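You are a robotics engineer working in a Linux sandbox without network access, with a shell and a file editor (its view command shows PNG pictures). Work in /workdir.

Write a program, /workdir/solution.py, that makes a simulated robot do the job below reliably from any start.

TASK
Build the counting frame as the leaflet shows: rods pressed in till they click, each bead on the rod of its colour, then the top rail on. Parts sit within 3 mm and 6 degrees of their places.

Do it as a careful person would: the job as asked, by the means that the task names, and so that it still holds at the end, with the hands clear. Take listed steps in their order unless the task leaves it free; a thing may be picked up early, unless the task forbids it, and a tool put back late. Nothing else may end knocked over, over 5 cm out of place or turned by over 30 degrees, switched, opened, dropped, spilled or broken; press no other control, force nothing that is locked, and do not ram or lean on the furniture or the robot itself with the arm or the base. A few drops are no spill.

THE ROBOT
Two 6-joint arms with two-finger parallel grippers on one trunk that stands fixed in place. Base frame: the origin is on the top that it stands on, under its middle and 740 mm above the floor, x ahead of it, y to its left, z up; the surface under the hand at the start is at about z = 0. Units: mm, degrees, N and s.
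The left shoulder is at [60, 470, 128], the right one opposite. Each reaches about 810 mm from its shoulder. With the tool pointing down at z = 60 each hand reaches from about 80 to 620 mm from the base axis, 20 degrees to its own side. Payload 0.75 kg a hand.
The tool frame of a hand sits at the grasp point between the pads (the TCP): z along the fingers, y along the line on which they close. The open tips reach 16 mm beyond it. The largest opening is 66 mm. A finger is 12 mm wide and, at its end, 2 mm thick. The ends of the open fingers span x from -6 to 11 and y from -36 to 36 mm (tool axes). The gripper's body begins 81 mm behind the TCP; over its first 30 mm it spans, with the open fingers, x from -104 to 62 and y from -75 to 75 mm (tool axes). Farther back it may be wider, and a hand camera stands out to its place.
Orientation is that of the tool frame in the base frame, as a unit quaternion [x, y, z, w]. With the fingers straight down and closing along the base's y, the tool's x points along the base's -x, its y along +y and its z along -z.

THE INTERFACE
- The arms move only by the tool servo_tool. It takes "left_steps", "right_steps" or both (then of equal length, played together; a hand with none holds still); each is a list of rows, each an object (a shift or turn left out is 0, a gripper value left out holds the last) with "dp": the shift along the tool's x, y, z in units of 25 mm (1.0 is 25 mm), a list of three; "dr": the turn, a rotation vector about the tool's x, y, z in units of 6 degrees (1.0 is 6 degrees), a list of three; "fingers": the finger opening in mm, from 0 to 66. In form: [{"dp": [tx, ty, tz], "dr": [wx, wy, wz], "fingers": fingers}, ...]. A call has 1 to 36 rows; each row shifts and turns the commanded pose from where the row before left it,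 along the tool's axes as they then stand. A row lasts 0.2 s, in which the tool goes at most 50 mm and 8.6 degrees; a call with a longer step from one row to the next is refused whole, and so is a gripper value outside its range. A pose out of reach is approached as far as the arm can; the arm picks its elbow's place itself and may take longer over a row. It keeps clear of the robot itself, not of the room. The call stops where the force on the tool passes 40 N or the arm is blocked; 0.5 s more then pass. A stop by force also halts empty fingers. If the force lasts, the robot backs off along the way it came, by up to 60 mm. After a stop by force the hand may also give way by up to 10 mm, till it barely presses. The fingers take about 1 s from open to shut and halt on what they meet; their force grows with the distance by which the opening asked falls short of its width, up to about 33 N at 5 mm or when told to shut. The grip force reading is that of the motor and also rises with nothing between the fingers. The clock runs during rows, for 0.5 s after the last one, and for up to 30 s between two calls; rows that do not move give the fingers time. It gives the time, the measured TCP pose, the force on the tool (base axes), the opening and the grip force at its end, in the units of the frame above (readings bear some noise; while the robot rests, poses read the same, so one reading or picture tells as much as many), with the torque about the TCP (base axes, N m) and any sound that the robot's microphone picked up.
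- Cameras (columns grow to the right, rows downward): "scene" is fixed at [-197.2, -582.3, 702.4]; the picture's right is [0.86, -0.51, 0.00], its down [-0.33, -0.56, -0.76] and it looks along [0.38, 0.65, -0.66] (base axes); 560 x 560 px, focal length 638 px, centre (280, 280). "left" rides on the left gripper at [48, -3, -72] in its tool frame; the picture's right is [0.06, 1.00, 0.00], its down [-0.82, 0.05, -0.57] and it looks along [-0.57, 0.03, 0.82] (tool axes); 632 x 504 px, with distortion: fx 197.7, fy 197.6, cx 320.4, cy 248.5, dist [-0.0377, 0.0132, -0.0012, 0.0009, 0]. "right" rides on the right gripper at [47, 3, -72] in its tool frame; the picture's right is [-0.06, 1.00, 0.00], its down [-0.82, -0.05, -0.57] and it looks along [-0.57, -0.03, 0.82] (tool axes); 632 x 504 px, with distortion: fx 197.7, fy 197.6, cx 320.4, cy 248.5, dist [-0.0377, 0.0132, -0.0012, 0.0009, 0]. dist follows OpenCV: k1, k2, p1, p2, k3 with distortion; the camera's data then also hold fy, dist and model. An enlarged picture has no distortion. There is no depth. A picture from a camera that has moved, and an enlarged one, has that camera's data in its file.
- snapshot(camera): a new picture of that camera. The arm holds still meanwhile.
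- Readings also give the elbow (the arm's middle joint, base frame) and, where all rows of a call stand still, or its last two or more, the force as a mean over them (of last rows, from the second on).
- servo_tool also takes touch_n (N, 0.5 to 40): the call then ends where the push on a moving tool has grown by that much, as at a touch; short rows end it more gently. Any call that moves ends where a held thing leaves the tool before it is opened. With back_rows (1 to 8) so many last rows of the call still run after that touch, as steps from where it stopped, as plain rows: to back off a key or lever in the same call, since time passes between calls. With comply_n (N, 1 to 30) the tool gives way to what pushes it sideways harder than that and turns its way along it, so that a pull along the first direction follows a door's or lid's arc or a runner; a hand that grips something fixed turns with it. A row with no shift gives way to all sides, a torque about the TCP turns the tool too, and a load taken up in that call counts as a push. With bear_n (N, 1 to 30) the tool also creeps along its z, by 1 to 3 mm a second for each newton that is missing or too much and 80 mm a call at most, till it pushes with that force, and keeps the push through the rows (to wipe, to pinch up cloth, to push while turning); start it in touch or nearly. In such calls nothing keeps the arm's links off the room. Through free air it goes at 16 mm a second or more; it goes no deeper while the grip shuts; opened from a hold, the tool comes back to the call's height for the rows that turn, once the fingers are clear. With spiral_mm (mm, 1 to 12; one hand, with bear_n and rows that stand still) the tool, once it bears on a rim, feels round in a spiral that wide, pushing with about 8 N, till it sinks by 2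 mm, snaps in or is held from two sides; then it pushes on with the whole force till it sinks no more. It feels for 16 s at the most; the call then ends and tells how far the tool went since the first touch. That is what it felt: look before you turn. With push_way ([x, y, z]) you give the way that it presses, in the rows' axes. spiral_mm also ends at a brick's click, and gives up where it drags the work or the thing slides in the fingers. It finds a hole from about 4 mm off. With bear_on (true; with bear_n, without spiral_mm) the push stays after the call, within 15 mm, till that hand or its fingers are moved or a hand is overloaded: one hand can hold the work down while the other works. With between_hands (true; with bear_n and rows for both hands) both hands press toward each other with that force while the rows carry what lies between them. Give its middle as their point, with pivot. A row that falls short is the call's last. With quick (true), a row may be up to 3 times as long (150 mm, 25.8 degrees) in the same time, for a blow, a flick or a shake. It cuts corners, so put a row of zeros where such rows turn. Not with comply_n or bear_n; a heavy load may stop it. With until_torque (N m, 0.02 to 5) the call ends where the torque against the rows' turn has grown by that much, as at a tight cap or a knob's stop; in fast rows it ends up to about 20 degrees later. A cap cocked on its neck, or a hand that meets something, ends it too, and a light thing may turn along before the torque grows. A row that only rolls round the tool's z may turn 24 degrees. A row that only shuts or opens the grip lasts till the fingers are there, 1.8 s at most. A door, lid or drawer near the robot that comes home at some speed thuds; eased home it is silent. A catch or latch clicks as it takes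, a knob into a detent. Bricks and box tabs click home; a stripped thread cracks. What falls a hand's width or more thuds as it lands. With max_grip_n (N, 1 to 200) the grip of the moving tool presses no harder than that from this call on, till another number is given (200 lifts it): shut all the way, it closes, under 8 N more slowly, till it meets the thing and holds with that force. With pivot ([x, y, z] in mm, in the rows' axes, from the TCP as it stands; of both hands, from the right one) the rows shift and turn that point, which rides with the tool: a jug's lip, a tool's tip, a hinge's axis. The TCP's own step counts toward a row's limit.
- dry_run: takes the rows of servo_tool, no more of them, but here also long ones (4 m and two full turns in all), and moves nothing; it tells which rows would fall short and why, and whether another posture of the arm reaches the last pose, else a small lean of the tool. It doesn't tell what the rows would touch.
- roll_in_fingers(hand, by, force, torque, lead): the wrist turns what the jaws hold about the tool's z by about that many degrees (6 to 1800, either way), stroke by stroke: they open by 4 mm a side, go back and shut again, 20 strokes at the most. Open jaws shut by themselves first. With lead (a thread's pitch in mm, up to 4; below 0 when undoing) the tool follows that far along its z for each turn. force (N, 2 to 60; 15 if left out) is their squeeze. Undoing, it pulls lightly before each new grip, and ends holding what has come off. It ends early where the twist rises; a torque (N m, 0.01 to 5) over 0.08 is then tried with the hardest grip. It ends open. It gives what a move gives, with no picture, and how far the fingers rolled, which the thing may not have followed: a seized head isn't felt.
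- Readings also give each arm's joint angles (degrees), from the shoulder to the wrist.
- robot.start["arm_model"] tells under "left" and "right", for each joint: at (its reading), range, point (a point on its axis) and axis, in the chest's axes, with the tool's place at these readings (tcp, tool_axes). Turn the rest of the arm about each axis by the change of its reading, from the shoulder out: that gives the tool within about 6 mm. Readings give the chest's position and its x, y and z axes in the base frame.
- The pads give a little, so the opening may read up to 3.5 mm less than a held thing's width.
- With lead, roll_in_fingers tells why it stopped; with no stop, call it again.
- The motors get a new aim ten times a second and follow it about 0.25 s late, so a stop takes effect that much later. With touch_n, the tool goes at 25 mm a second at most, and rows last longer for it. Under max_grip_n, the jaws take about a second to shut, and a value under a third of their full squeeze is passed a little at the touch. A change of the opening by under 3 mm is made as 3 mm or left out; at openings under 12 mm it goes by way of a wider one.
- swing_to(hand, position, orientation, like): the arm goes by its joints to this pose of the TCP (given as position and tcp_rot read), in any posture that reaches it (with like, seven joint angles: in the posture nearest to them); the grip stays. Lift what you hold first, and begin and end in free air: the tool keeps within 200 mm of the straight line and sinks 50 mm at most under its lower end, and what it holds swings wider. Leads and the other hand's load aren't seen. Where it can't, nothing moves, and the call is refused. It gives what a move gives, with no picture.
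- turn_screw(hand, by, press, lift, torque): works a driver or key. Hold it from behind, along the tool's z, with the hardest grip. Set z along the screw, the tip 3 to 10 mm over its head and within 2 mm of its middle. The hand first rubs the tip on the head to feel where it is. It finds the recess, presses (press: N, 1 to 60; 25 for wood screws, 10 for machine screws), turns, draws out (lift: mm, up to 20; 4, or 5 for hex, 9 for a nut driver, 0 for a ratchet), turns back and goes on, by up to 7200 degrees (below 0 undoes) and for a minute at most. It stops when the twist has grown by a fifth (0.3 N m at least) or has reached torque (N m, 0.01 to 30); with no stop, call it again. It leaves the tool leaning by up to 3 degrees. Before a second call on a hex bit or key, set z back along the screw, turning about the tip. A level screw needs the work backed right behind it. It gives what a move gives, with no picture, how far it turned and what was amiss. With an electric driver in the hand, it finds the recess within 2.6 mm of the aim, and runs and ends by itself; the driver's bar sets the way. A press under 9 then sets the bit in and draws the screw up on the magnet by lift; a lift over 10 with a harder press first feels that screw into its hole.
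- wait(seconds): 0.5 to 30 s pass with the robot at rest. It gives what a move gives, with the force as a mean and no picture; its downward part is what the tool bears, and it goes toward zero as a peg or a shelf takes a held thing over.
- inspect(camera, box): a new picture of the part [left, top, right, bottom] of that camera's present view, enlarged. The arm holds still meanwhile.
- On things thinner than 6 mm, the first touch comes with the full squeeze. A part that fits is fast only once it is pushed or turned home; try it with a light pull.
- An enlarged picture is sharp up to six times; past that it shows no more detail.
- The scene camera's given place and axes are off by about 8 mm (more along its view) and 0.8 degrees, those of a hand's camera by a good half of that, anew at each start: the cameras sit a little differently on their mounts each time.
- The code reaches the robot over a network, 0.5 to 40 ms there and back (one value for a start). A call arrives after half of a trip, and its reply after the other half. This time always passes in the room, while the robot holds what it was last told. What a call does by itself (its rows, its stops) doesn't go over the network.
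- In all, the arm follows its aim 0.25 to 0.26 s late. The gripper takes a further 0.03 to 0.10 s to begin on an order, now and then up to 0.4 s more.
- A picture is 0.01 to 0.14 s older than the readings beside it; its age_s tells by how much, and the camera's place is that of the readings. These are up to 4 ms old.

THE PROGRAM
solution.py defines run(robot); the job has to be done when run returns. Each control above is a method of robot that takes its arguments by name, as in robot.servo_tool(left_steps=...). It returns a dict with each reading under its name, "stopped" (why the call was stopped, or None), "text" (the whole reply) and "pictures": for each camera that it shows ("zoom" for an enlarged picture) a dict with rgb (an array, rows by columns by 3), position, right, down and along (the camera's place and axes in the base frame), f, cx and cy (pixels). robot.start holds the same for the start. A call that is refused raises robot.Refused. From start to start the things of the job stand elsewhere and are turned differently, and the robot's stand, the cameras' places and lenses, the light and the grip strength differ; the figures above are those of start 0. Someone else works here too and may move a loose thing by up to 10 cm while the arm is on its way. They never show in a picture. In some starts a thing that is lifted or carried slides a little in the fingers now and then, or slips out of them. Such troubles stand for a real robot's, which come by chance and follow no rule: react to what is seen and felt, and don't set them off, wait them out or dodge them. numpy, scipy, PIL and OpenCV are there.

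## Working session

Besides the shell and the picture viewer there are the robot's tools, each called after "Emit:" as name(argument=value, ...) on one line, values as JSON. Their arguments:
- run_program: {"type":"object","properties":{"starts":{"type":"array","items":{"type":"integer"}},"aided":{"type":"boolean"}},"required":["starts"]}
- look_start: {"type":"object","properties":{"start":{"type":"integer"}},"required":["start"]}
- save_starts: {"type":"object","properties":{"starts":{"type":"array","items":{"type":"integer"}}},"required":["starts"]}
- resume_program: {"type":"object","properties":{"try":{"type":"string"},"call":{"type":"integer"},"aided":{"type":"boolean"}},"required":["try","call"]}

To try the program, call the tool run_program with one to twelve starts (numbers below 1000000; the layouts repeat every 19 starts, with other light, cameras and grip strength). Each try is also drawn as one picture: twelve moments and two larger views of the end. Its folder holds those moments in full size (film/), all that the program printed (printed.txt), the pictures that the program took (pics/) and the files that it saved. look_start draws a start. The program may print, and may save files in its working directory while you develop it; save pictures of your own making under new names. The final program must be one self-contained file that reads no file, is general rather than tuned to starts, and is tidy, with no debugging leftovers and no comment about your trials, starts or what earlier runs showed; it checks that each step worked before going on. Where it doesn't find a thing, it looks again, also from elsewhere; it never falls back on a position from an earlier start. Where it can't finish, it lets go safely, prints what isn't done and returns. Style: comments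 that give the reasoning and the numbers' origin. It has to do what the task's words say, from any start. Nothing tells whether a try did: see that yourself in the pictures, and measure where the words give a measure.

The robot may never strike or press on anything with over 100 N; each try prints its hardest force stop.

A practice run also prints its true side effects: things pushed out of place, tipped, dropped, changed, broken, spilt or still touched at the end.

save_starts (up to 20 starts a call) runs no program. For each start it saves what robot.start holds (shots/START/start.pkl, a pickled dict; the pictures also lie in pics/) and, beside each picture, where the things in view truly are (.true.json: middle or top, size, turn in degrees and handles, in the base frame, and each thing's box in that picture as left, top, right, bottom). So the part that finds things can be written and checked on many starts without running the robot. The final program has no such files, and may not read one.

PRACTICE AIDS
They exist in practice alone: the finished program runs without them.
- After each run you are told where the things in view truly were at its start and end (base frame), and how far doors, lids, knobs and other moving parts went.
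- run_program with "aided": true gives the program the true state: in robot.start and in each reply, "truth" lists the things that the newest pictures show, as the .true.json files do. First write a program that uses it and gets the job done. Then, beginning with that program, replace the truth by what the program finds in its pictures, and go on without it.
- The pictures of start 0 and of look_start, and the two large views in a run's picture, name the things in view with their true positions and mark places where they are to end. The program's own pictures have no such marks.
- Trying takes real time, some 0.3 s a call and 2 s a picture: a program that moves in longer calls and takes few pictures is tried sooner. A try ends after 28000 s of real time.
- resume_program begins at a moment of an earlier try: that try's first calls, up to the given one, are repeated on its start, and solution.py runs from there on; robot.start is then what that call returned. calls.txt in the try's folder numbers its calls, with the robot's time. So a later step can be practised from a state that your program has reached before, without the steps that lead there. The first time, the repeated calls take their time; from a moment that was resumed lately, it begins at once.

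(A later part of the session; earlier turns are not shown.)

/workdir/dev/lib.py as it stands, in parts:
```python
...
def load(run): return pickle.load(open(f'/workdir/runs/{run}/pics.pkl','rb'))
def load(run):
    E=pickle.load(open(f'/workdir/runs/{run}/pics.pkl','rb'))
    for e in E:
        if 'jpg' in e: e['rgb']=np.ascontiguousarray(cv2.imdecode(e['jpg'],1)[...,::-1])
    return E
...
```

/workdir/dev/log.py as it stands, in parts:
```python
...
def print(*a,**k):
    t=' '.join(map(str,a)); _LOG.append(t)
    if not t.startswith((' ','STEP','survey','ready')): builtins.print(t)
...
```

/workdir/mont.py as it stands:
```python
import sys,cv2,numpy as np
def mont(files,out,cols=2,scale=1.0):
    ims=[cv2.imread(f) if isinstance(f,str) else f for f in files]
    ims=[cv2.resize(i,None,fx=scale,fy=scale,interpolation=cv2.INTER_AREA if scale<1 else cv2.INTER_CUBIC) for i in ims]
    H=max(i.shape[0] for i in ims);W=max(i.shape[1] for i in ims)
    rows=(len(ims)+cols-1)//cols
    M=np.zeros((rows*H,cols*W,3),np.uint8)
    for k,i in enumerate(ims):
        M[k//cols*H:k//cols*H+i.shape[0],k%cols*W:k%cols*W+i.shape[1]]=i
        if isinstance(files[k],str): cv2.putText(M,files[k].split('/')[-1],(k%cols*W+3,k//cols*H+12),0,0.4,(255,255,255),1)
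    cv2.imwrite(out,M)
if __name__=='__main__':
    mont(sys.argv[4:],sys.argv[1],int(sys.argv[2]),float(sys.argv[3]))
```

Emit:
run_program(starts=[114,115,116,118,121,123,124,125,128,130,126,120])

```text
start 114: the program ran to its end; ended at 596 s after 635 calls; force stops 0; side effects: none; picture: runs/038_start114/film.png
truly, at the start (base frame, mm): counting frame base middle [137.0, 50.0, 14.0], turned 110.0 degrees; top rail middle [-34.0, 193.0, 7.0], turned 153.0 degrees; bead middle [190.0, -144.0, 12.0], turned -104.0 degrees; bead middle [173.0, -197.0, 12.0], turned -104.0 degrees; bead middle [161.0, -251.0, 12.0], turned -104.0 degrees; bead middle [242.0, -154.0, 12.0], turned -104.0 degrees; bead middle [235.0, -210.0, 12.0], turned -104.0 degrees; bead middle [215.0, -268.0, 12.0], turned -104.0 degrees; bead middle [304.0, -170.0, 12.0], turned -104.0 degrees; bead middle [289.0, -228.0, 12.0], turned -104.0 degrees; bead middle [273.0, -281.0, 12.0], turned -104.0 degrees; rod middle [286.0, 268.0, 69.0], turned -90.0 degrees; rod middle [286.0, 218.0, 69.0], turned -90.0 degrees; rod middle [287.0, 168.0, 69.0], turned -90.0 degrees; leaflet middle [470.0, 106.0, 133.0], turned -91.0 degrees; rod block middle [286.0, 218.0, 14.0], turned -90.0 degrees
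truly, at the end (base frame, mm): counting frame base middle [137.0, 51.0, 14.0], turned 110.0 degrees; top rail middle [137.0, 50.0, 123.0], turned 110.0 degrees; bead middle [116.0, 109.0, 81.0], turned -98.0 degrees; bead middle [157.0, -8.0, 51.0], turned -39.0 degrees; bead middle [137.0, 51.0, 36.0], turned -98.0 degrees; bead middle [158.0, -7.0, 36.0], turned -99.0 degrees; bead middle [117.0, 110.0, 51.0], turned -39.0 degrees; bead middle [116.0, 109.0, 36.0], turned -98.0 degrees; bead middle [137.0, 50.0, 51.0], turned -55.0 degrees; bead middle [117.0, 110.0, 66.0], turned -8.0 degrees; bead middle [157.0, -8.0, 66.0], turned -69.0 degrees; rod middle [116.0, 109.0, 70.0], turned -129.0 degrees; rod middle [137.0, 51.0, 70.0], turned -99.0 degrees; rod middle [158.0, -8.0, 70.0], turned -97.0 degrees; rod block middle [285.0, 220.0, 14.0], turned -90.0 degrees; bead tray middle [231.0, -211.0, 6.0], turned -104.0 degrees
The counting frame is built.

start 115: the program ran to its end; ended at 604 s after 655 calls; force stops 0; side effects: none; picture: runs/038_start115/film.png
truly, at the start (base frame, mm): counting frame base middle [257.0, 55.0, 14.0], turned 99.0 degrees; top rail middle [238.0, 320.0, 7.0], turned 40.0 degrees; bead middle [250.0, -138.0, 12.0], turned -94.0 degrees; bead middle [243.0, -193.0, 12.0], turned -94.0 degrees; bead middle [240.0, -249.0, 12.0], turned -94.0 degrees; bead middle [304.0, -139.0, 12.0], turned -94.0 degrees; bead middle [305.0, -195.0, 12.0], turned -94.0 degrees; bead middle [297.0, -256.0, 12.0], turned -94.0 degrees; bead middle [367.0, -143.0, 12.0], turned -94.0 degrees; bead middle [362.0, -204.0, 12.0], turned -94.0 degrees; bead middle [356.0, -259.0, 12.0], turned -94.0 degrees; rod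 middle [386.0, 223.0, 69.0], turned -103.0 degrees; rod middle [375.0, 175.0, 69.0], turned -103.0 degrees; rod middle [363.0, 126.0, 69.0], turned -103.0 degrees; bead tray middle [302.0, -197.0, 6.0], turned -94.0 degrees; rod block middle [375.0, 175.0, 14.0], turned -103.0 degrees
truly, at the end (base frame, mm): counting frame base middle [258.0, 58.0, 14.0], turned 98.0 degrees; top rail middle [258.0, 58.0, 123.0], turned -82.0 degrees; bead middle [249.0, 120.0, 36.0], turned -112.0 degrees; bead middle [268.0, -3.0, 51.0], turned -38.0 degrees; bead middle [258.0, 59.0, 51.0], turned -66.0 degrees; bead middle [268.0, -2.0, 36.0], turned -92.0 degrees; bead middle [249.0, 119.0, 66.0], turned -27.0 degrees; bead middle [249.0, 120.0, 51.0], turned 115.0 degrees; bead middle [258.0, 59.0, 36.0], turned -66.0 degrees; bead middle [249.0, 120.0, 81.0], turned -12.0 degrees; bead middle [267.0, -2.0, 66.0], turned -71.0 degrees; rod middle [249.0, 120.0, 70.0], turned -126.0 degrees; rod middle [258.0, 58.0, 70.0], turned -81.0 degrees; rod middle [267.0, -3.0, 70.0], turned -80.0 degrees; bead tray middle [302.0, -197.0, 6.0], turned -94.0 degrees; rod block middle [373.0, 176.0, 14.0], turned -103.0 degrees
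The counting frame is built.

start 116: the program ran to its end; ended at 758 s after 779 calls; force stops 0; side effects: none; picture: runs/038_start116/film.png
truly, at the start (base frame, mm): counting frame base middle [410.0, 34.0, 14.0], turned 24.0 degrees; top rail middle [337.0, 326.0, 7.0], turned 137.0 degrees; bead middle [257.0, -207.0, 12.0], turned -61.0 degrees; bead middle [282.0, -258.0, 12.0], turned -61.0 degrees; bead middle [309.0, -306.0, 12.0], turned -61.0 degrees; bead middle [303.0, -179.0, 12.0], turned -61.0 degrees; bead middle [335.0, -226.0, 12.0], turned -61.0 degrees; bead middle [361.0, -282.0, 12.0], turned -61.0 degrees; bead middle [359.0, -149.0, 12.0], turned -61.0 degrees; bead middle [387.0, -202.0, 12.0], turned -61.0 degrees; bead middle [412.0, -252.0, 12.0], turned -61.0 degrees; rod middle [536.0, 359.0, 69.0], turned -94.0 degrees; rod middle [533.0, 309.0, 69.0], turned -94.0 degrees; rod middle [529.0, 259.0, 69.0], turned -94.0 degrees; bead tray middle [333.0, -229.0, 6.0], turned -61.0 degrees; rod block middle [533.0, 309.0, 14.0], turned -94.0 degrees
truly, at the end (base frame, mm): counting frame base middle [414.0, 36.0, 14.0], turned 24.0 degrees; top rail middle [414.0, 35.0, 123.0], turned 24.0 degrees; bead middle [471.0, 60.0, 81.0], turned -36.0 degrees; bead middle [358.0, 12.0, 36.0], turned -36.0 degrees; bead middle [414.0, 36.0, 36.0], turned 84.0 degrees; bead middle [358.0, 12.0, 51.0], turned -66.0 degrees; bead middle [470.0, 61.0, 51.0], turned -82.0 degrees; bead middle [471.0, 61.0, 66.0], turned -96.0 degrees; bead middle [414.0, 36.0, 51.0], turned -113.0 degrees; bead middle [471.0, 60.0, 36.0], turned -37.0 degrees; bead middle [357.0, 11.0, 66.0], turned 9.0 degrees; rod middle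 [414.0, 36.0, 70.0], turned -84.0 degrees; rod middle [471.0, 61.0, 70.0], turned -128.0 degrees; rod middle [357.0, 11.0, 70.0], turned -82.0 degrees; bead tray middle [334.0, -229.0, 6.0], turned -61.0 degrees; rod block middle [529.0, 310.0, 14.0], turned -93.0 degrees
The counting frame is built.

start 118: the program ran to its end; ended at 682 s after 732 calls; force stops 0; side effects: none; picture: runs/038_start118/film.png
truly, at the start (base frame, mm): counting frame base middle [190.0, 25.0, 14.0], turned 109.0 degrees; top rail middle [120.0, 320.0, 7.0], turned -53.0 degrees; bead middle [136.0, -226.0, 12.0], turned -79.0 degrees; bead middle [144.0, -282.0, 12.0], turned -79.0 degrees; bead middle [156.0, -336.0, 12.0], turned -79.0 degrees; bead middle [188.0, -213.0, 12.0], turned -79.0 degrees; bead middle [205.0, -267.0, 12.0], turned -79.0 degrees; bead middle [212.0, -328.0, 12.0], turned -79.0 degrees; bead middle [250.0, -201.0, 12.0], turned -79.0 degrees; bead middle [262.0, -261.0, 12.0], turned -79.0 degrees; bead middle [270.0, -315.0, 12.0], turned -79.0 degrees; rod middle [310.0, 336.0, 69.0], turned -88.0 degrees; rod middle [312.0, 286.0, 69.0], turned -88.0 degrees; rod middle [314.0, 236.0, 69.0], turned -88.0 degrees; leaflet middle [501.0, 41.0, 133.0], turned -78.0 degrees; bead tray middle [202.0, -270.0, 6.0], turned -79.0 degrees
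truly, at the end (base frame, mm): counting frame base middle [191.0, 29.0, 14.0], turned 108.0 degrees; top rail middle [190.0, 29.0, 123.0], turned -72.0 degrees; bead middle [172.0, 88.0, 81.0], turned -64.0 degrees; bead middle [210.0, -30.0, 51.0], turned -52.0 degrees; bead middle [191.0, 29.0, 51.0], turned -47.0 degrees; bead middle [209.0, -30.0, 36.0], turned -84.0 degrees; bead middle [172.0, 88.0, 51.0], turned -76.0 degrees; bead middle [172.0, 88.0, 66.0], turned -107.0 degrees; bead middle [191.0, 29.0, 36.0], turned -56.0 degrees; bead middle [172.0, 88.0, 36.0], turned -24.0 degrees; bead middle [209.0, -29.0, 66.0], turned -60.0 degrees; rod middle [172.0, 88.0, 70.0], turned -130.0 degrees; rod middle [191.0, 29.0, 70.0], turned -85.0 degrees; rod middle [209.0, -30.0, 70.0], turned -85.0 degrees; rod block middle [311.0, 287.0, 14.0], turned -88.0 degrees; bead tray middle [203.0, -269.0, 6.0], turned -79.0 degrees
Looking again: the yellow bead isn't where it was.
The counting frame is built.

start 121: the program ran to its end; ended at 724 s after 753 calls; force stops 0; side effects: none; picture: runs/038_start121/film.png
truly, at the start (base frame, mm): counting frame base middle [161.0, 103.0, 14.0], turned 64.0 degrees; top rail middle [181.0, 345.0, 7.0], turned 51.0 degrees; bead middle [136.0, -168.0, 12.0], turned -56.0 degrees; bead middle [164.0, -216.0, 12.0], turned -56.0 degrees; bead middle [196.0, -262.0, 12.0], turned -56.0 degrees; bead middle [179.0, -136.0, 12.0], turned -56.0 degrees; bead middle [214.0, -179.0, 12.0], turned -56.0 degrees; bead middle [245.0, -233.0, 12.0], turned -56.0 degrees; bead middle [231.0, -101.0, 12.0], turned -56.0 degrees; bead middle [265.0, -151.0, 12.0], turned -56.0 degrees; bead middle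 [294.0, -198.0, 12.0], turned -56.0 degrees; rod middle [332.0, 268.0, 69.0], turned -97.0 degrees; rod middle [325.0, 218.0, 69.0], turned -97.0 degrees; rod middle [319.0, 168.0, 69.0], turned -97.0 degrees; leaflet middle [528.0, 69.0, 133.0], turned -89.0 degrees; rod block middle [325.0, 218.0, 14.0], turned -97.0 degrees
truly, at the end (base frame, mm): counting frame base middle [164.0, 100.0, 14.0], turned 62.0 degrees; top rail middle [165.0, 99.0, 123.0], turned 62.0 degrees; bead middle [194.0, 154.0, 36.0], turned -36.0 degrees; bead middle [135.0, 45.0, 51.0], turned -37.0 degrees; bead middle [165.0, 100.0, 51.0], turned 37.0 degrees; bead middle [135.0, 45.0, 36.0], turned -97.0 degrees; bead middle [193.0, 154.0, 51.0], turned -88.0 degrees; bead middle [194.0, 154.0, 81.0], turned 69.0 degrees; bead middle [165.0, 100.0, 36.0], turned -78.0 degrees; bead middle [193.0, 154.0, 66.0], turned -55.0 degrees; bead middle [135.0, 45.0, 66.0], turned 4.0 degrees; rod middle [194.0, 154.0, 70.0], turned -155.0 degrees; rod middle [164.0, 100.0, 70.0], turned -111.0 degrees; rod middle [135.0, 45.0, 70.0], turned -111.0 degrees; rod block middle [324.0, 220.0, 14.0], turned -97.0 degrees; bead tray middle [214.0, -183.0, 6.0], turned -56.0 degrees
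Looking again: the yellow bead isn't where it was.
The counting frame is built.

start 123: the program ran to its end; ended at 605 s after 618 calls; force stops 0; side effects: none; picture: runs/038_start123/film.png
truly, at the start (base frame, mm): counting frame base middle [271.0, 66.0, 14.0], turned 169.0 degrees; top rail middle [170.0, -74.0, 7.0], turned -17.0 degrees; bead middle [190.0, -203.0, 12.0], turned -116.0 degrees; bead middle [162.0, -252.0, 12.0], turned -116.0 degrees; bead middle [138.0, -302.0, 12.0], turned -116.0 degrees; bead middle [239.0, -225.0, 12.0], turned -116.0 degrees; bead middle [219.0, -277.0, 12.0], turned -116.0 degrees; bead middle [188.0, -330.0, 12.0], turned -116.0 degrees; bead middle [296.0, -253.0, 12.0], turned -116.0 degrees; bead middle [268.0, -307.0, 12.0], turned -116.0 degrees; bead middle [242.0, -355.0, 12.0], turned -116.0 degrees; rod middle [211.0, 346.0, 69.0], turned -70.0 degrees; rod middle [229.0, 299.0, 69.0], turned -70.0 degrees; rod middle [246.0, 252.0, 69.0], turned -70.0 degrees; leaflet middle [556.0, 34.0, 133.0], turned -91.0 degrees; bead tray middle [215.0, -278.0, 6.0], turned -116.0 degrees
truly, at the end (base frame, mm): counting frame base middle [272.0, 68.0, 14.0], turned 170.0 degrees; top rail middle [272.0, 68.0, 123.0], turned -9.0 degrees; bead middle [211.0, 78.0, 81.0], turned -126.0 degrees; bead middle [334.0, 58.0, 66.0], turned -5.0 degrees; bead middle [272.0, 68.0, 36.0], turned 124.0 degrees; bead middle [334.0, 58.0, 36.0], turned -65.0 degrees; bead middle [212.0, 79.0, 51.0], turned -131.0 degrees; bead middle [211.0, 79.0, 66.0], turned 68.0 degrees; bead middle [272.0, 68.0, 51.0], turned -55.0 degrees; bead middle [211.0, 78.0, 36.0], turned -49.0 degrees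; bead middle [334.0, 58.0, 51.0], turned -35.0 degrees; rod middle [211.0, 79.0, 70.0], turned -80.0 degrees; rod middle [272.0, 68.0, 70.0], turned -66.0 degrees; rod middle [333.0, 58.0, 70.0], turned -81.0 degrees; rod block middle [227.0, 302.0, 14.0], turned -70.0 degrees; bead tray middle [215.0, -278.0, 6.0], turned -116.0 degrees
The counting frame is built.

start 124: the program ran to its end; ended at 665 s after 737 calls; force stops 0; side effects: none; picture: runs/038_start124/film.png
truly, at the start (base frame, mm): counting frame base middle [211.0, 94.0, 14.0], turned -140.0 degrees; top rail middle [142.0, 355.0, 7.0], turned -170.0 degrees; bead middle [221.0, -111.0, 12.0], turned -105.0 degrees; bead middle [203.0, -165.0, 12.0], turned -105.0 degrees; bead middle [189.0, -218.0, 12.0], turned -105.0 degrees; bead middle [273.0, -123.0, 12.0], turned -105.0 degrees; bead middle [264.0, -178.0, 12.0], turned -105.0 degrees; bead middle [243.0, -236.0, 12.0], turned -105.0 degrees; bead middle [334.0, -139.0, 12.0], turned -105.0 degrees; bead middle [318.0, -198.0, 12.0], turned -105.0 degrees; bead middle [301.0, -250.0, 12.0], turned -105.0 degrees; rod middle [314.0, 416.0, 69.0], turned -82.0 degrees; rod middle [322.0, 367.0, 69.0], turned -82.0 degrees; rod middle [329.0, 317.0, 69.0], turned -82.0 degrees; leaflet middle [531.0, 95.0, 133.0], turned -102.0 degrees; bead tray middle [260.0, -180.0, 6.0], turned -105.0 degrees
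truly, at the end (base frame, mm): counting frame base middle [213.0, 93.0, 14.0], turned -141.0 degrees; top rail middle [213.0, 93.0, 123.0], turned 39.0 degrees; bead middle [165.0, 55.0, 81.0], turned -96.0 degrees; bead middle [213.0, 93.0, 51.0], turned -95.0 degrees; bead middle [165.0, 54.0, 51.0], turned -52.0 degrees; bead middle [165.0, 54.0, 36.0], turned -114.0 degrees; bead middle [165.0, 55.0, 66.0], turned -6.0 degrees; bead middle [261.0, 132.0, 66.0], turned 9.0 degrees; rod middle [165.0, 54.0, 70.0], turned -134.0 degrees; rod middle [213.0, 93.0, 70.0], turned -88.0 degrees; rod middle [261.0, 132.0, 70.0], turned -88.0 degrees; rod block middle [318.0, 368.0, 14.0], turned -81.0 degrees; bead tray middle [260.0, -180.0, 6.0], turned -105.0 degrees
The counting frame is built.

start 125: the program ran to its end; ended at 673 s after 694 calls; force stops 0; side effects: none; picture: runs/038_start125/film.png
truly, at the start (base frame, mm): counting frame base middle [215.0, 94.0, 14.0], turned 19.0 degrees; top rail middle [99.0, 301.0, 7.0], turned 117.0 degrees; bead middle [30.0, -171.0, 12.0], turned -59.0 degrees; bead middle [57.0, -221.0, 12.0], turned -59.0 degrees; bead middle [86.0, -268.0, 12.0], turned -59.0 degrees; bead middle [74.0, -141.0, 12.0], turned -59.0 degrees; bead middle [108.0, -186.0, 12.0], turned -59.0 degrees; bead middle [136.0, -241.0, 12.0], turned -59.0 degrees; bead middle [129.0, -108.0, 12.0], turned -59.0 degrees; bead middle [160.0, -161.0, 12.0], turned -59.0 degrees; bead middle [186.0, -209.0, 12.0], turned -59.0 degrees; rod middle [268.0, 348.0, 69.0], turned -108.0 degrees; rod middle [253.0, 301.0, 69.0], turned -108.0 degrees; rod middle [238.0, 253.0, 69.0], turned -108.0 degrees; leaflet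 middle [454.0, 28.0, 133.0], turned -94.0 degrees; rod block middle [253.0, 301.0, 14.0], turned -108.0 degrees
truly, at the end (base frame, mm): counting frame base middle [218.0, 96.0, 14.0], turned 18.0 degrees; top rail middle [218.0, 96.0, 123.0], turned -162.0 degrees; bead middle [276.0, 115.0, 36.0], turned -40.0 degrees; bead middle [159.0, 76.0, 66.0], turned -10.0 degrees; bead middle [218.0, 97.0, 51.0], turned -176.0 degrees; bead middle [160.0, 77.0, 36.0], turned 5.0 degrees; bead middle [276.0, 116.0, 51.0], turned -85.0 degrees; bead middle [276.0, 116.0, 66.0], turned 123.0 degrees; bead middle [218.0, 96.0, 36.0], turned 20.0 degrees; bead middle [277.0, 115.0, 81.0], turned -11.0 degrees; bead middle [159.0, 76.0, 51.0], turned -70.0 degrees; rod middle [277.0, 115.0, 70.0], turned -150.0 degrees; rod middle [218.0, 96.0, 70.0], turned -90.0 degrees; rod middle [159.0, 77.0, 70.0], turned -89.0 degrees; rod block middle [251.0, 303.0, 14.0], turned -109.0 degrees; bead tray middle [107.0, -190.0, 6.0], turned -59.0 degrees
The counting frame is built.

start 128: the program ran to its end; ended at 625 s after 668 calls; force stops 0; side effects: none; picture: runs/038_start128/film.png
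truly, at the start (base frame, mm): counting frame base middle [227.0, 32.0, 14.0], turned -82.0 degrees; top rail middle [252.0, 242.0, 7.0], turned 34.0 degrees; bead middle [115.0, -234.0, 12.0], turned -95.0 degrees; bead middle [107.0, -289.0, 12.0], turned -95.0 degrees; bead middle [103.0, -345.0, 12.0], turned -95.0 degrees; bead middle [168.0, -236.0, 12.0], turned -95.0 degrees; bead middle [169.0, -292.0, 12.0], turned -95.0 degrees; bead middle [159.0, -353.0, 12.0], turned -95.0 degrees; bead middle [232.0, -242.0, 12.0], turned -95.0 degrees; bead middle [225.0, -302.0, 12.0], turned -95.0 degrees; bead middle [219.0, -357.0, 12.0], turned -95.0 degrees; rod middle [380.0, 206.0, 69.0], turned -91.0 degrees; rod middle [379.0, 156.0, 69.0], turned -91.0 degrees; rod middle [378.0, 106.0, 69.0], turned -91.0 degrees; bead tray middle [166.0, -295.0, 6.0], turned -95.0 degrees; leaflet middle [514.0, -164.0, 133.0], turned -90.0 degrees
truly, at the end (base frame, mm): counting frame base middle [229.0, 32.0, 14.0], turned -82.0 degrees; top rail middle [230.0, 31.0, 123.0], turned -82.0 degrees; bead middle [237.0, -30.0, 66.0], turned -161.0 degrees; bead middle [221.0, 92.0, 66.0], turned -145.0 degrees; bead middle [229.0, 32.0, 51.0], turned 147.0 degrees; bead middle [220.0, 93.0, 36.0], turned -144.0 degrees; bead middle [238.0, -29.0, 36.0], turned -64.0 degrees; bead middle [238.0, -29.0, 81.0], turned 60.0 degrees; bead middle [229.0, 32.0, 36.0], turned -66.0 degrees; bead middle [237.0, -30.0, 51.0], turned -32.0 degrees; bead middle [220.0, 92.0, 51.0], turned -67.0 degrees; rod middle [229.0, 32.0, 70.0], turned -127.0 degrees; rod middle [221.0, 93.0, 70.0], turned -80.0 degrees; rod middle [238.0, -30.0, 70.0], turned -127.0 degrees; bead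 tray middle [162.0, -294.0, 6.0], turned -95.0 degrees; rod block middle [379.0, 157.0, 14.0], turned -90.0 degrees
The counting frame is built.

start 130: the program ran to its end; ended at 900 s after 955 calls; force stops 0; side effects: none; picture: runs/038_start130/film.png
truly, at the start (base frame, mm): counting frame base middle [199.0, 250.0, 14.0], turned -82.0 degrees; top rail middle [325.0, -46.0, 7.0], turned 90.0 degrees; bead middle [46.0, -177.0, 12.0], turned -77.0 degrees; bead middle [56.0, -232.0, 12.0], turned -77.0 degrees; bead middle [69.0, -286.0, 12.0], turned -77.0 degrees; bead middle [97.0, -162.0, 12.0], turned -77.0 degrees; bead middle [116.0, -215.0, 12.0], turned -77.0 degrees; bead middle [126.0, -276.0, 12.0], turned -77.0 degrees; bead middle [159.0, -147.0, 12.0], turned -77.0 degrees; bead middle [172.0, -207.0, 12.0], turned -77.0 degrees; bead middle [183.0, -261.0, 12.0], turned -77.0 degrees; rod middle [330.0, 291.0, 69.0], turned -96.0 degrees; rod middle [324.0, 242.0, 69.0], turned -96.0 degrees; rod middle [319.0, 192.0, 69.0], turned -96.0 degrees; rod block middle [324.0, 242.0, 14.0], turned -96.0 degrees; leaflet middle [489.0, -31.0, 133.0], turned -93.0 degrees
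truly, at the end (base frame, mm): counting frame base middle [204.0, 244.0, 14.0], turned -80.0 degrees; top rail middle [204.0, 244.0, 123.0], turned 100.0 degrees; bead middle [214.0, 183.0, 36.0], turned 66.0 degrees; bead middle [193.0, 305.0, 51.0], turned -5.0 degrees; bead middle [204.0, 243.0, 51.0], turned -65.0 degrees; bead middle [193.0, 304.0, 36.0], turned -21.0 degrees; bead middle [215.0, 183.0, 51.0], turned 84.0 degrees; bead middle [214.0, 183.0, 81.0], turned -97.0 degrees; bead middle [204.0, 244.0, 36.0], turned -97.0 degrees; bead middle [215.0, 182.0, 66.0], turned -96.0 degrees; bead middle [193.0, 305.0, 66.0], turned -35.0 degrees; rod middle [215.0, 183.0, 70.0], turned -131.0 degrees; rod middle [204.0, 244.0, 70.0], turned -71.0 degrees; rod middle [193.0, 305.0, 70.0], turned -72.0 degrees; rod block middle [323.0, 243.0, 14.0], turned -97.0 degrees; bead tray middle [114.0, -219.0, 6.0], turned -77.0 degrees
Looking again: the top rail slipped out of the fingers.
The counting frame is built.

start 126: the program ran to its end; ended at 664 s after 720 calls; force stops 0; side effects: none; picture: runs/038_start126/film.png
truly, at the start (base frame, mm): counting frame base middle [224.0, 177.0, 14.0], turned 55.0 degrees; top rail middle [452.0, 58.0, 7.0], turned -87.0 degrees; bead middle [194.0, -58.0, 12.0], turned -101.0 degrees; bead middle [180.0, -113.0, 12.0], turned -101.0 degrees; bead middle [170.0, -167.0, 12.0], turned -101.0 degrees; bead middle [247.0, -66.0, 12.0], turned -101.0 degrees; bead middle [242.0, -122.0, 12.0], turned -101.0 degrees; bead middle [226.0, -182.0, 12.0], turned -101.0 degrees; bead middle [310.0, -79.0, 12.0], turned -101.0 degrees; bead middle [297.0, -138.0, 12.0], turned -101.0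 degrees; bead middle [284.0, -192.0, 12.0], turned -101.0 degrees; rod middle [403.0, 308.0, 69.0], turned -85.0 degrees; rod middle [407.0, 258.0, 69.0], turned -85.0 degrees; rod middle [411.0, 209.0, 69.0], turned -85.0 degrees; rod block middle [407.0, 258.0, 14.0], turned -85.0 degrees; bead tray middle [239.0, -124.0, 6.0], turned -101.0 degrees
truly, at the end (base frame, mm): counting frame base middle [230.0, 170.0, 14.0], turned 51.0 degrees; top rail middle [230.0, 170.0, 123.0], turned 51.0 degrees; bead middle [269.0, 218.0, 51.0], turned -153.0 degrees; bead middle [190.0, 122.0, 66.0], turned -126.0 degrees; bead middle [229.0, 170.0, 51.0], turned -93.0 degrees; bead middle [190.0, 122.0, 36.0], turned -120.0 degrees; bead middle [229.0, 170.0, 36.0], turned -126.0 degrees; bead middle [269.0, 218.0, 81.0], turned -125.0 degrees; bead middle [190.0, 123.0, 51.0], turned -78.0 degrees; rod middle [269.0, 218.0, 70.0], turned -95.0 degrees; rod middle [230.0, 170.0, 70.0], turned -65.0 degrees; rod middle [191.0, 122.0, 70.0], turned -95.0 degrees; rod block middle [405.0, 260.0, 14.0], turned -86.0 degrees
The counting frame is built.

start 120: the program ran to its end; ended at 656 s after 679 calls; force stops 0; side effects: none; picture: runs/038_start120/film.png
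truly, at the start (base frame, mm): counting frame base middle [251.0, 26.0, 14.0], turned 22.0 degrees; top rail middle [71.0, 305.0, 7.0], turned -144.0 degrees; bead middle [212.0, -119.0, 12.0], turned -97.0 degrees; bead middle [202.0, -175.0, 12.0], turned -97.0 degrees; bead middle [196.0, -230.0, 12.0], turned -97.0 degrees; bead middle [265.0, -123.0, 12.0], turned -97.0 degrees; bead middle [264.0, -179.0, 12.0], turned -97.0 degrees; bead middle [252.0, -240.0, 12.0], turned -97.0 degrees; bead middle [328.0, -131.0, 12.0], turned -97.0 degrees; bead middle [320.0, -191.0, 12.0], turned -97.0 degrees; bead middle [312.0, -245.0, 12.0], turned -97.0 degrees; rod middle [294.0, 376.0, 69.0], turned -86.0 degrees; rod middle [298.0, 326.0, 69.0], turned -86.0 degrees; rod middle [302.0, 276.0, 69.0], turned -86.0 degrees; bead tray middle [261.0, -181.0, 6.0], turned -97.0 degrees; leaflet middle [501.0, -7.0, 133.0], turned -89.0 degrees
truly, at the end (base frame, mm): counting frame base middle [251.0, 28.0, 14.0], turned 23.0 degrees; top rail middle [250.0, 28.0, 123.0], turned -157.0 degrees; bead middle [307.0, 51.0, 81.0], turned -149.0 degrees; bead middle [193.0, 4.0, 51.0], turned -49.0 degrees; bead middle [251.0, 28.0, 36.0], turned -82.0 degrees; bead middle [193.0, 4.0, 36.0], turned -139.0 degrees; bead middle [307.0, 53.0, 51.0], turned -106.0 degrees; bead middle [308.0, 53.0, 66.0], turned -72.0 degrees; bead middle [251.0, 28.0, 51.0], turned -49.0 degrees; bead middle [308.0, 52.0, 36.0], turned -56.0 degrees; bead middle [193.0, 4.0, 66.0], turned -75.0 degrees; rod middle [308.0, 52.0, 70.0], turned -123.0 degrees; rod middle [251.0, 28.0, 70.0], turned -94.0 degrees; rod middle [193.0, 4.0, 70.0], turned -114.0 degrees; rod block middle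 [297.0, 327.0, 14.0], turned -86.0 degrees; bead tray middle [261.0, -181.0, 6.0], turned -97.0 degrees
Looking again: the fingers didn't shut on the yellow bead.
The counting frame is built.
```

```bash
cd /workdir && for s in 120 130; do echo "== $s"; grep -B6 -A8 "Looking again" runs/038_start$s/log.txt | cut -c1-300; done; echo; for d in runs/037_* runs/038_*; do echo -n "$d lowers: $(grep -c '^   lower' $d/log.txt) snaps: $(grep -c 'snap' $d/log.txt) none: $(grep -c NONE $d/log.txt) trimF: $(grep -c 'trim False' $d/log.txt) ref: $(grep -c refused $d/log.txt) other: "; grep '!! send' $d/log.txt | grep -v "heard: snap" | grep -o "\['heard[^]]*\]\|stopped[^[]*\|out of reach" | sort | uniq -c | tr '\n' ' '; echo; done
```

```text
== 120
   lower -0.6 click False F [-0.8 -2.2  2.3] lat/z/Fz/est: 0.3/23/1/2 0.7/16/-3/-1 0.2/12/-5/-2 0.7/9/-5/-1 0.5/7/-0/-1 0.6/7/-1/0 0.6/6/10/3 0.3/-1/2/2 tilt [-0.22  0.07 -0.05]
   [82] locate base: n 1 d [0.36 0.52 0.  ] 0.26
STEP yellow bead at the yellow dot t 487.1
  pick yellow bead right lean 10 at [ 247.06 -242.31    3.25] [ 56.   7. 124.  -7.  55. 149.]
   [85] locate yellow bead: sup 1.00 d [-0.47 -0.07  0.66] [ 0.24 -1.45  0.  ]
   trim True [-0.83  0.35 -0.13] [-0.09  0.21 -0.2 ]
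Looking again: the fingers didn't shut on the yellow bead.
survey: [('base', [247.0, 25.0, 0.0]), ('rod block', [295.0, 324.0, 0.0]), ('top rail', [70.0, 304.0, 0.0]), ('yellow bead', [299.0, -224.0, 3.0]), ('yellow bead', [207.0, -121.0, 3.0])]
STEP yellow bead at the yellow dot t 529.4
  pick yellow bead right lean 10 at [ 298.99 -224.28    3.09] [ 48.   5. 127.  -5.  36.  22.]
   [93] locate yellow bead: sup 1.00 d [ 0.29 -0.06  1.31] [0.38 0.01 0.  ]
   trim True [0.18 0.09 1.13] [ 0.14 -0.02  0.06]
   [94] locate base: n 1 d [-0.32  0.21  0.  ] -0.01
   [95] grip: sup 0.87 d [-0.61  0.   -0.57] [ 0.06 -0.37  0.  ] tip [-0.56  0.01 -0.57] w 32.7 g 32.4
   trim True [-0.16  0.71  0.34] [-0.17  0.21 -0.21]
== 130
   [108] locate base: n 1 d [0.43 0.64 0.  ] 0.56
STEP top rail t 802.1
  pick top rail left lean 0 at [333.63 -44.63   0.  ] [ 62.  57.  37.   1.  88. -28.]
   [111] locate top rail: sup 0.93 d [ 0.54 -0.94  0.55] [-0.01  0.06 -0.03]
   trim True [ 0.76  0.16 -0.42] [-0.33  0.02  0.1 ]
   !! send ['do', 'mount', 'thread', 'aim', 'travel', 'follow'] False stopped in row 4 (left hand): the held thing left the tool; the commanded pose is now the measured one [] t 816.0 [316.53 -12.73 130.13]
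Looking again: the top rail slipped out of the fingers.
survey: [('base', [211.0, 244.0, 0.0]), ('rod block', [331.0, 243.0, 0.0]), ('top rail', [339.0, -29.0, 0.0])]
STEP top rail t 839.2
  pick top rail left lean 0 at [338.98 -29.34   0.  ] [ 61.  53.  45.   1.  84. -30.]
   [119] locate top rail: sup 0.96 d [ 0.83 -0.91  0.33] [ 0.    0.12 -0.09]
   trim True [ 0.5   0.66 -0.98] [ 0.04  0.2  -0.03]
   [120] locate base: n 1 d [-0.13 -0.48  0.  ] 0.08
   [121] grip: sup 0.82 d [ 0.88 -0.09  2.76] [ 0.19 -0.3   0.05] tip [ 0.91 -0.06  2.76] w 25.1 g 32.8
   trim True [0.21 0.31 0.66] [0.3  0.33 0.06]

runs/037_start100 lowers: 17 snaps: 3 none: 0 trimF: 0 ref: 0 other: 
runs/037_start101 lowers: 17 snaps: 3 none: 0 trimF: 0 ref: 0 other: 
runs/037_start103 lowers: 17 snaps: 3 none: 1 trimF: 0 ref: 0 other: 
runs/037_start107 lowers: 17 snaps: 3 none: 1 trimF: 0 ref: 0 other: 
runs/037_start108 lowers: 17 snaps: 3 none: 0 trimF: 0 ref: 0 other: 
runs/037_start110 lowers: 17 snaps: 3 none: 0 trimF: 0 ref: 0 other: 
runs/037_start111 lowers: 21 snaps: 3 none: 0 trimF: 0 ref: 0 other: 
runs/037_start112 lowers: 17 snaps: 3 none: 1 trimF: 0 ref: 0 other: 
runs/037_start113 lowers: 17 snaps: 3 none: 1 trimF: 0 ref: 0 other: 
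runs/037_start98 lowers: 17 snaps: 3 none: 0 trimF: 0 ref: 0 other: 
runs/038_start114 lowers: 17 snaps: 3 none: 0 trimF: 0 ref: 0 other: 
runs/038_start115 lowers: 17 snaps: 3 none: 0 trimF: 0 ref: 0 other: 
runs/038_start116 lowers: 21 snaps: 3 none: 0 trimF: 0 ref: 0 other: 
runs/038_start118 lowers: 17 snaps: 3 none: 1 trimF: 0 ref: 0 other: 
runs/038_start120 lowers: 17 snaps: 3 none: 0 trimF: 0 ref: 0 other: 
runs/038_start121 lowers: 17 snaps: 3 none: 1 trimF: 0 ref: 0 other: 
runs/038_start123 lowers: 17 snaps: 3 none: 0 trimF: 0 ref: 0 other: 
runs/038_start124 lowers: 18 snaps: 3 none: 1 trimF: 0 ref: 38 other: 
runs/038_start125 lowers: 17 snaps: 3 none: 0 trimF: 0 ref: 0 other: 
runs/038_start126 lowers: 17 snaps: 3 none: 0 trimF: 0 ref: 0 other: 
runs/038_start128 lowers: 18 snaps: 3 none: 0 trimF: 0 ref: 0 other: 
runs/038_start130 lowers: 21 snaps: 3 none: 0 trimF: 0 ref: 0 other:       1 stopped in row 4 (left hand): the held thing left the tool; the commanded pose is now the measured one  
```

View /workdir/runs/038_start124/film.png

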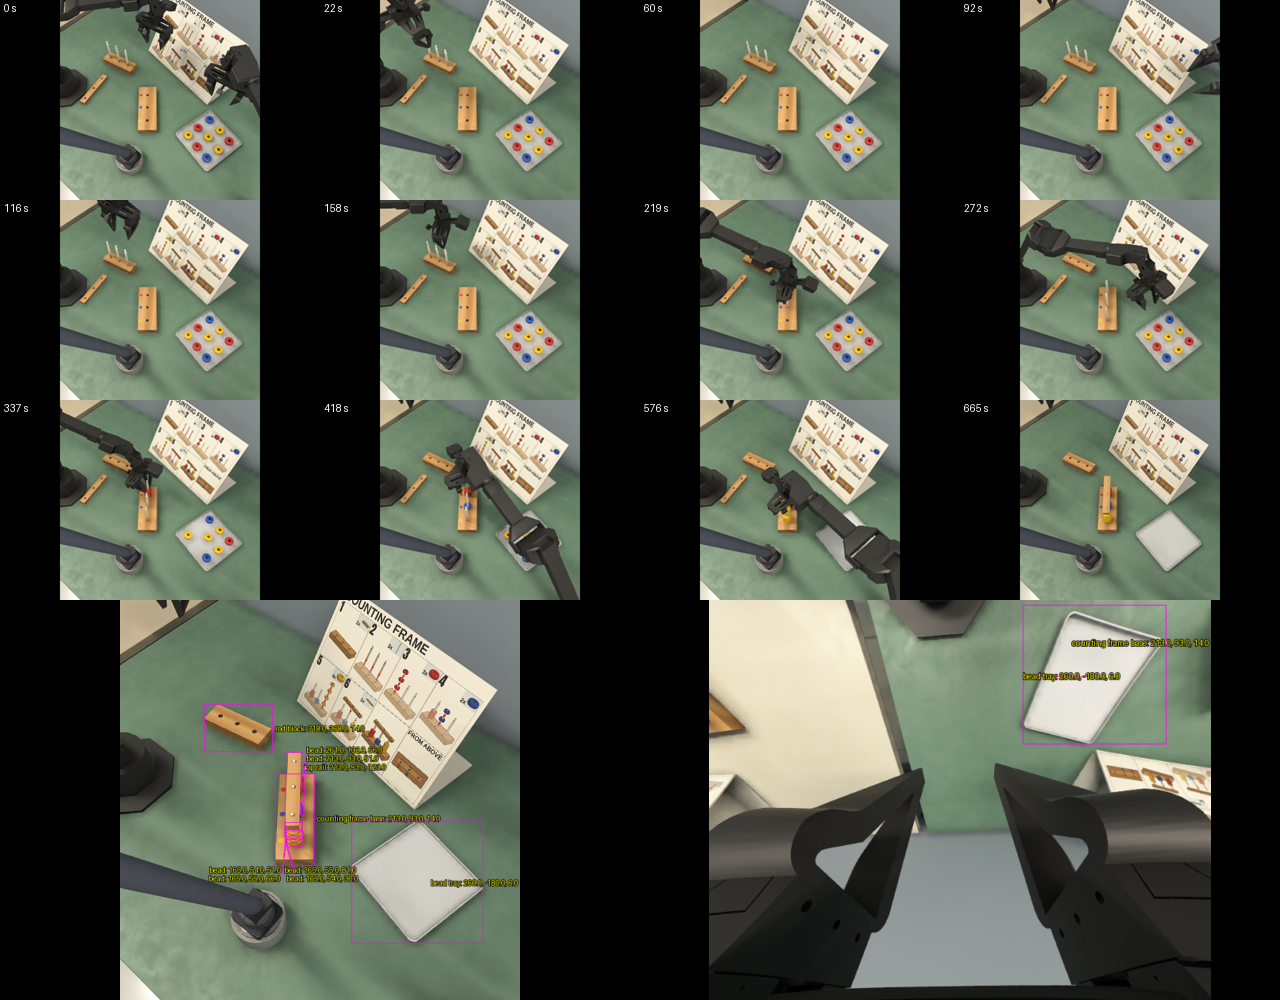

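```bash
cd /workdir && grep -v refused runs/038_start124/log.txt | grep -B8 -A14 NONE | cut -c1-300; grep refused runs/038_start124/log.txt | cut -c1-150 | awk '{print $3,$4,$5,$6,$7}' | sort | uniq -c; grep -A14 "STEP top rail" runs/038_start124/log.txt | head -5; echo; grep -B3 -A8 '^   lower [0-9][0-9]' runs/038_start128/log.txt | cut -c1-330
```

```text
   [93] grip: sup 0.93 d [-0.25  0.07  0.79] [ 0.06 -1.3  -0.  ] tip [-0.08  0.08  0.8 ] w 32.8 g 33.4
   trim True [ 0.3  -0.49 -0.64] [-0.49 -0.09  0.13]
   lower -0.0 click False F [0.  2.6 6.4] lat/z/Fz/est: 1.3/21/4/3 1.3/13/1/0 0.4/11/4/1 1.5/6/-3/0 1.0/1/0/-1 0.6/-0/6/2 tilt [ 0.63 -0.31  0.15]
   [94] locate base: n 1 d [-0.26  0.45  0.  ] -0.22
STEP top rail t 583.5
  pick top rail left lean 0 at [144.27 353.5    0.  ] [ 35. -16. 152.  -2.  46.  46.]
   [97] locate top rail: sup 0.58 d [-0.19  0.63 -0.64] [-0.02  0.02 -0.  ]
   trim True [-0.34  0.61 -0.47] [0.55 0.57 0.25]
   [99] grip: NONE
   lower 1.6 click False F [ 0.8 -1.5 12. ] lat/z/Fz/est: 1.0/2/1/-1 1.0/1/3/2 0.8/1/6/3 0.8/1/12/6 tilt [ 0.42  0.08 -0.04]
  pick top rail left lean 0 at [280.  25.   0.] [ 64.  35.  78.  -1.  68. -70.]
   [101] locate top rail: sup 0.91 d [0.53 0.35 0.52] [ 0.02 -0.    0.21]
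   trim True [-0.86 -0.13 -0.46] [ 0.24  0.23 -0.02]
   [102] locate base: n 1 d [-0.73 -0.88  0.  ] -0.07
   [103] grip: sup 0.79 d [-0.55 -0.05  2.14] [ 0.23 -0.28  0.18] tip [-0.52 -0.03  2.14] w 25.2 g 32.5
   trim True [0.3  0.32 0.9 ] [0.19 0.19 0.23]
   lower -1.6 click False F [-0.9  3.2  1.8] lat/z/Fz/est: 1.0/19/3/2 0.9/16/5/2 0.8/14/4/2 0.8/11/3/1 0.2/8/4/-0 0.6/7/5/1 0.4/3/2/-0 tilt [-0.48 -0.12  0.14]
   lower 5.4 click False F [-2.   3.  13.1] lat/z/Fz/est: 0.6/2/2/1 0.5/0/4/2 0.5/0/9/5 0.5/0/8/9 0.5/0/13/12 tilt [-0.1  -0.08  0.06]
   [104] locate base: n 1 d [0.17 0.14 0.  ] 0.05
   [105] locate top rail: sup 0.75 d [-0.29  0.31  0.73] [-0.    0.02 -0.03]
The counting frame is built.
     26 ['do', 'fetch'] [ 23. -5.
     12 ['do', 'fetch'] [ 28. -13.
STEP top rail t 583.5
   !! refused ['do', 'fetch'] [ 28. -13. 145.  17.  75.  29.]
   !! refused ['do', 'fetch'] [ 28. -13. 145.  17.  75.  29.]
   !! refused ['do', 'fetch'] [ 28. -13. 145.  17.  75.  29.]
   !! refused ['do', 'fetch'] [ 28. -13. 145.  17.  75.  29.]

   [32] locate base: n 1 d [ 0.   -0.34  0.  ] -0.02
   [33] grip: sup 0.88 d [-2.2   0.05  3.  ] [-0.42 -1.76 -0.  ] tip [ 0.32 -0.55  3.04] w 8.9 g 23.1
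   trim True [-0.17  0.53  1.13] [ 0.35  0.3  -0.25]
   lower 16.8 click False F [-2.9  5.2 12.7] lat/z/Fz/est: 2.3/23/4/2 0.9/22/3/4 0.9/22/10/7 0.9/22/9/10 0.8/22/13/13 tilt [-1.29 -0.56 -0.28]
   [35] locate base: n 1 d [-0.07 -0.22  0.  ] -0.03
   [36] grip: sup 0.87 d [-0.12 -0.01  0.21] [ 0.3  -1.17 -0.  ] tip [1.56 0.41 0.23] w 8.9 g 22.4
   trim True [ 0.43  0.37 -1.02] [ 0.36 -0.05  0.17]
   lower -1.7 click False F [-4.9  9.8  1.8] lat/z/Fz/est: 1.0/19/-1/-1 0.6/17/3/1 1.0/14/2/1 0.5/12/2/2 0.1/10/5/1 1.0/6/2/0 1.6/3/2/-0 tilt [ 0.31 -0.16  0.14]
   !! send ['do', 'mount', 'lower'] True None ['heard: snap'] t 220.8 [236.81  27.09  99.4 ]
   lower 6.7 click True F [-1.   5.2 17. ] lat/z/Fz/est: 1.1/3/6/3 0.7/3/10/6 1.1/3/13/9 1.2/3/14/11 0.7/2/17/13 tilt [ 0.07 -0.35  0.02]
   [37] locate base: n 1 d [0.64 0.76 0.  ] 0.05
   [38] locate rod: sup 0.97 d [ 0.27  0.14 -0.09] [ 0.39 -0.3   0.  ]
```

```bash
cd /workdir && for d in runs/*/; do f=$d/log.txt; [ -f $f ] || f=$d/printed.txt; if ! grep -q DROP $f 2>/dev/null; then grep -h "Looking again\|Not done" $f 2>/dev/null | sed "s|^|$(basename $d) |" | cut -c1-110; fi; done | grep "^02[4-9]\|^03"; ls runs | cut -d_ -f1 | uniq -c | tail -16 | tr '\n' ' '
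```

```text
024_start35 Looking again: the top rail slipped out of the fingers.
024_start49 Looking again: the right hand finds no free way.
024_start49 Looking again: the yellow bead at the yellow dot can't be put on as it is held.
024_start50 Looking again: the blue bead isn't where it was.
024_start61 Looking again: the top rail isn't where it was.
024_start61 Looking again: the left hand finds no free way.
024_start61 Looking again: the left hand finds no free way.
024_start61 Looking again: the left hand finds no free way.
024_start61 Looking again: the left hand finds no free way.
024_start61 Not done: top rail.
026_start11 Looking again: the top rail isn't where it was.
026_start11 Looking again: the left hand finds no free way.
026_start11 Looking again: the left hand finds no free way.
026_start11 Looking again: the left hand finds no free way.
026_start11 Looking again: the left hand finds no free way.
026_start11 Not done: top rail.
026_start61 Looking again: the left hand doesn't reach that far.
026_start61 Looking again: the top rail can't be put on as it is held.
033_start77 Looking again: the yellow bead isn't where it was.
033_start78 Looking again: the red bead isn't where it was.
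033_start85 Looking again: the yellow bead isn't where it was.
033_start85 Looking again: the yellow bead isn't where it was.
033_start90 Looking again: the rod block isn't where it was.
033_start90 Looking again: the top rail isn't where it was.
037_start103 Looking again: the yellow bead isn't where it was.
037_start107 Looking again: the yellow bead isn't where it was.
037_start112 Looking again: the yellow bead isn't where it was.
037_start113 Looking again: the yellow bead isn't where it was.
038_start118 Looking again: the yellow bead isn't where it was.
038_start120 Looking again: the fingers didn't shut on the yellow bead.
038_start121 Looking again: the yellow bead isn't where it was.
038_start130 Looking again: the top rail slipped out of the fingers.
     12 023       4 024       4 025       6 026       1 027       1 028       1 029       3 030       3 031       4 032      12 033       4 034       3 035       3 036      10 037      12 038 
```

```bash
cd /workdir && ls -t dev | head -70 | tr '\n' ' '; echo; cat dev/lib.py; grep -l "best_carry" dev/*.py; grep -B3 -A2 "slipped" runs/024_start35/log.txt | cut -c1-250; ls shots | tr '\n' ' '
```

```text
log.py inject.py t47.py t46.py t45.py t44.py t43.py show.sh mkinj.sh t42.py t41.py t40.py rail_exp.py t35.py drop_exp.py t32.py t34.py lib.py t33.py t31.py ed.py t11b.py t11.py t30.py st.py e14.py t22.py t21.py t20.py e13.py t19.py mm.py t18.py t17.py t16.py t15.py t14.py mp.py t13.py t12.py t10.py t9.py e12.py t8.py t7.py e11.py t6.py t5.py e10.py e9.py aid.py t2.py t4.py t3.py e8.py e7.py t1.py c1.py m1.py e6.py e5.py e4.py a5.py a4.py e3.py e2.py lib0.py a3.py a1.py vis0.py 
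import glob,pickle,sys
exec(''.join(open(f).read() for f in sorted(glob.glob(__import__('os').environ.get('SRC','/workdir/src')+'/*.py'))))
np.set_printoptions(precision=2,suppress=True,linewidth=200)
class Fake:
    def __init__(s,start): s.start=start
def camof(d): return pose(Rotation.from_matrix(np.array([d[k] for k in('right','down','along')]).T).as_matrix(),d['position'])
def bgr(p): return np.ascontiguousarray((np.clip(p.rgb,0,1)*255).astype(np.uint8)[...,::-1])
def draw(im,p,f,outline,k=1):
    P,T=outline(apply(inv(f.pose),p.camera[:3,3]))
    h=getattr(f,'hits',np.zeros(len(P),bool))
    if len(h)!=len(P): h=np.zeros(len(P),bool)
    for u,ok in zip((p.pixel(apply(f.pose,P))+.5)*k-.5,h):
        if np.abs(u).max()<5000: cv2.circle(im,tuple((u*16).round().astype(int).tolist()),16,(0,255,0) if ok else (255,0,255),-1,cv2.LINE_AA,4)
    return im
def classes(p):
    im=np.zeros(p.rgb.shape,np.uint8)
    for c,col in dict(mat=(0,90,0),wood=(40,120,200),red=(0,0,255),blue=(255,0,0),yellow=(0,255,255),paper=(255,255,255)).items(): im[p.mask(c)]=col
    return im
sys.path.insert(0,'/workdir')
from mont import mont
def topic(e,cam=None):
    p=Picture(dict(rgb=e['rgb'],f=e['focal'][0],fy=e['focal'][1],cx=e['centre'][0]+.5,cy=e['centre'][1]+.5,dist=e['lens']),e['camera'] if cam is None else cam,1)
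    if e.get('clear') is not None: p.clear=np.unpackbits(e['clear'])[:p.clear.size].reshape(p.clear.shape)
    return p
def load(run): return pickle.load(open(f'/workdir/runs/{run}/pics.pkl','rb'))
def load(run):
    E=pickle.load(open(f'/workdir/runs/{run}/pics.pkl','rb'))
    for e in E:
        if 'jpg' in e: e['rgb']=np.ascontiguousarray(cv2.imdecode(e['jpg'],1)[...,::-1])
    return E
SH={s.name:s for s in(BASE,BLOCK,RAIL,ROD,BEAD)}
dev/t11.py
dev/t11b.py
   [113] locate top rail: sup 1.00 d [-0.34 -1.31  0.41] [ 0.04 -0.03 -0.02]
   trim True [ 0.17 -0.13 -0.76] [-0.53 -0.64 -0.23]
   !! send ['do', 'fetch', 'shift', 'follow'] False stopped in row 5 (left hand): the held thing left the tool; the commanded pose is now the measured one [] t 859.4 [332.44 -44.84  46.21]
Looking again: the top rail slipped out of the fingers.
survey: [('base', [213.0, 244.0, 0.0]), ('rod block', [331.0, 243.0, 0.0]), ('top rail', [334.0, -44.0, 0.0])]
STEP top rail t 883.7
0 1 10 11 12 13 14 15 16 17 18 2 3 4 5 6 7 8 9 
```

```bash
cd /workdir && cat dev/t11b.py; python - <<'E'
import json,glob
for s in range(19):
    T={}
    for f in glob.glob(f'/workdir/shots/{s}/**/*.true.json',recursive=True):
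        d=json.load(open(f))
        things=d if isinstance(d,list) else d.get('things',d)
        if s==0 and not T: print(str(things)[:600])
        break
E
```

```text
from lib import *
import json,time,os
def layout(s):
    T={}
    for f in glob.glob(f'/workdir/shots/{s}/**/*.true.json',recursive=True):
        J=json.load(open(f)); J=J if isinstance(J,list) else J.get('things',J)
        for t in J:
            l=T.setdefault(t['name'],[])
            if all(np.linalg.norm(np.subtract(t['centre'],u['centre']))>5 for u in l): l.append(t)
    return T
def tp(t): return flat(t['centre'][0],t['centre'][1],t['yaw'],t['foot_top_z'][0])
Bead.leans=(0,10,20)
if __name__=='__main__':
  for s in range(19):
    S=pickle.load(open(f'shots/{s}/start.pkl','rb')); T=layout(s); room=Room(); H=[Hand(Fake(S),x,room) for x in('left','right')]
    if 'counting frame base' not in T: print(s,'no base'); continue
    base=Part(BASE,tp(T['counting frame base'][0])); room.parts.append(base)
    loose=[Part(sh,tp(t)) for n,sh in(('rod',ROD),('bead',BEAD),('top rail',RAIL)) for t in T.get(n,[])]; room.parts+=loose
    for t in T.get('rod block',[]): room.parts.append(Part(BLOCK,tp(t)))
    for t in T.get('bead tray',[]): room.put_tray(tp(t))
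    for t in T.get('leaflet',[]): room.put_leaflet(tp(t)@flat(0,-95,0))
    out=[]; t0=time.time()
    for st in leaflet_steps():
        c=[p for p in loose if p.shape is st.shape]
        if not c: out.append('?'); continue
        if st.shape is BEAD: c=c[:1]
        goal=st.seat(base.place,st.free); pl=best_carry(H,c,goal,st.rise)
        if pl is None:
            part=c[0]; o='NONE'
            for n,spot in enumerate(free_spots(room,H,st.shape)[:12]):
                a=best_carry(H,c,spot,40,False); b=a and best_carry(H,[Part(st.shape,spot)],goal,st.rise)
                if b: o=f"relay{n}({a[0].side[0]}{angle_between(a[3][:3,2],-UP):.0f},{inv(a[3])[0,3]:.0f})"; break
            out.append(o)
        else:
            h,part,way,held,_=pl; out.append(f"{h.side[0]}{angle_between(held[:3,2],-UP):.0f}")
        loose.remove(part); part.place=st.seat(base.place,st.ends)
    print(s,base.place[:2,3],' '.join(out),'t %.1f'%(time.time()-t0))
[{'name': 'counting frame base', 'centre': [137.0, 50.0, 14.0], 'size': [210.0, 76.0, 28.0], 'yaw': 110.0, 'tilt': 0, 'foot_top_z': [0.0, 28.0], 'box': [190, 277, 327, 378]}, {'name': 'top rail', 'centre': [-34.0, 193.0, 7.0], 'size': [170.0, 26.0, 14.0], 'yaw': 153.0, 'tilt': 0, 'foot_top_z': [0.0, 14.0], 'box': [62, 300, 173, 321]}, {'name': 'bead', 'centre': [190.0, -144.0, 12.0], 'size': [34.0, 34.0, 15.0], 'yaw': -104.0, 'tilt': 0, 'foot_top_z': [4.0, 19.0], 'box': [345, 386, 370, 409]}, {'name': 'bead', 'centre': [173.0, -197.0, 12.0], 'size': [34.0, 34.0, 15.0], 'yaw': -104.0, 'tilt': 0
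```

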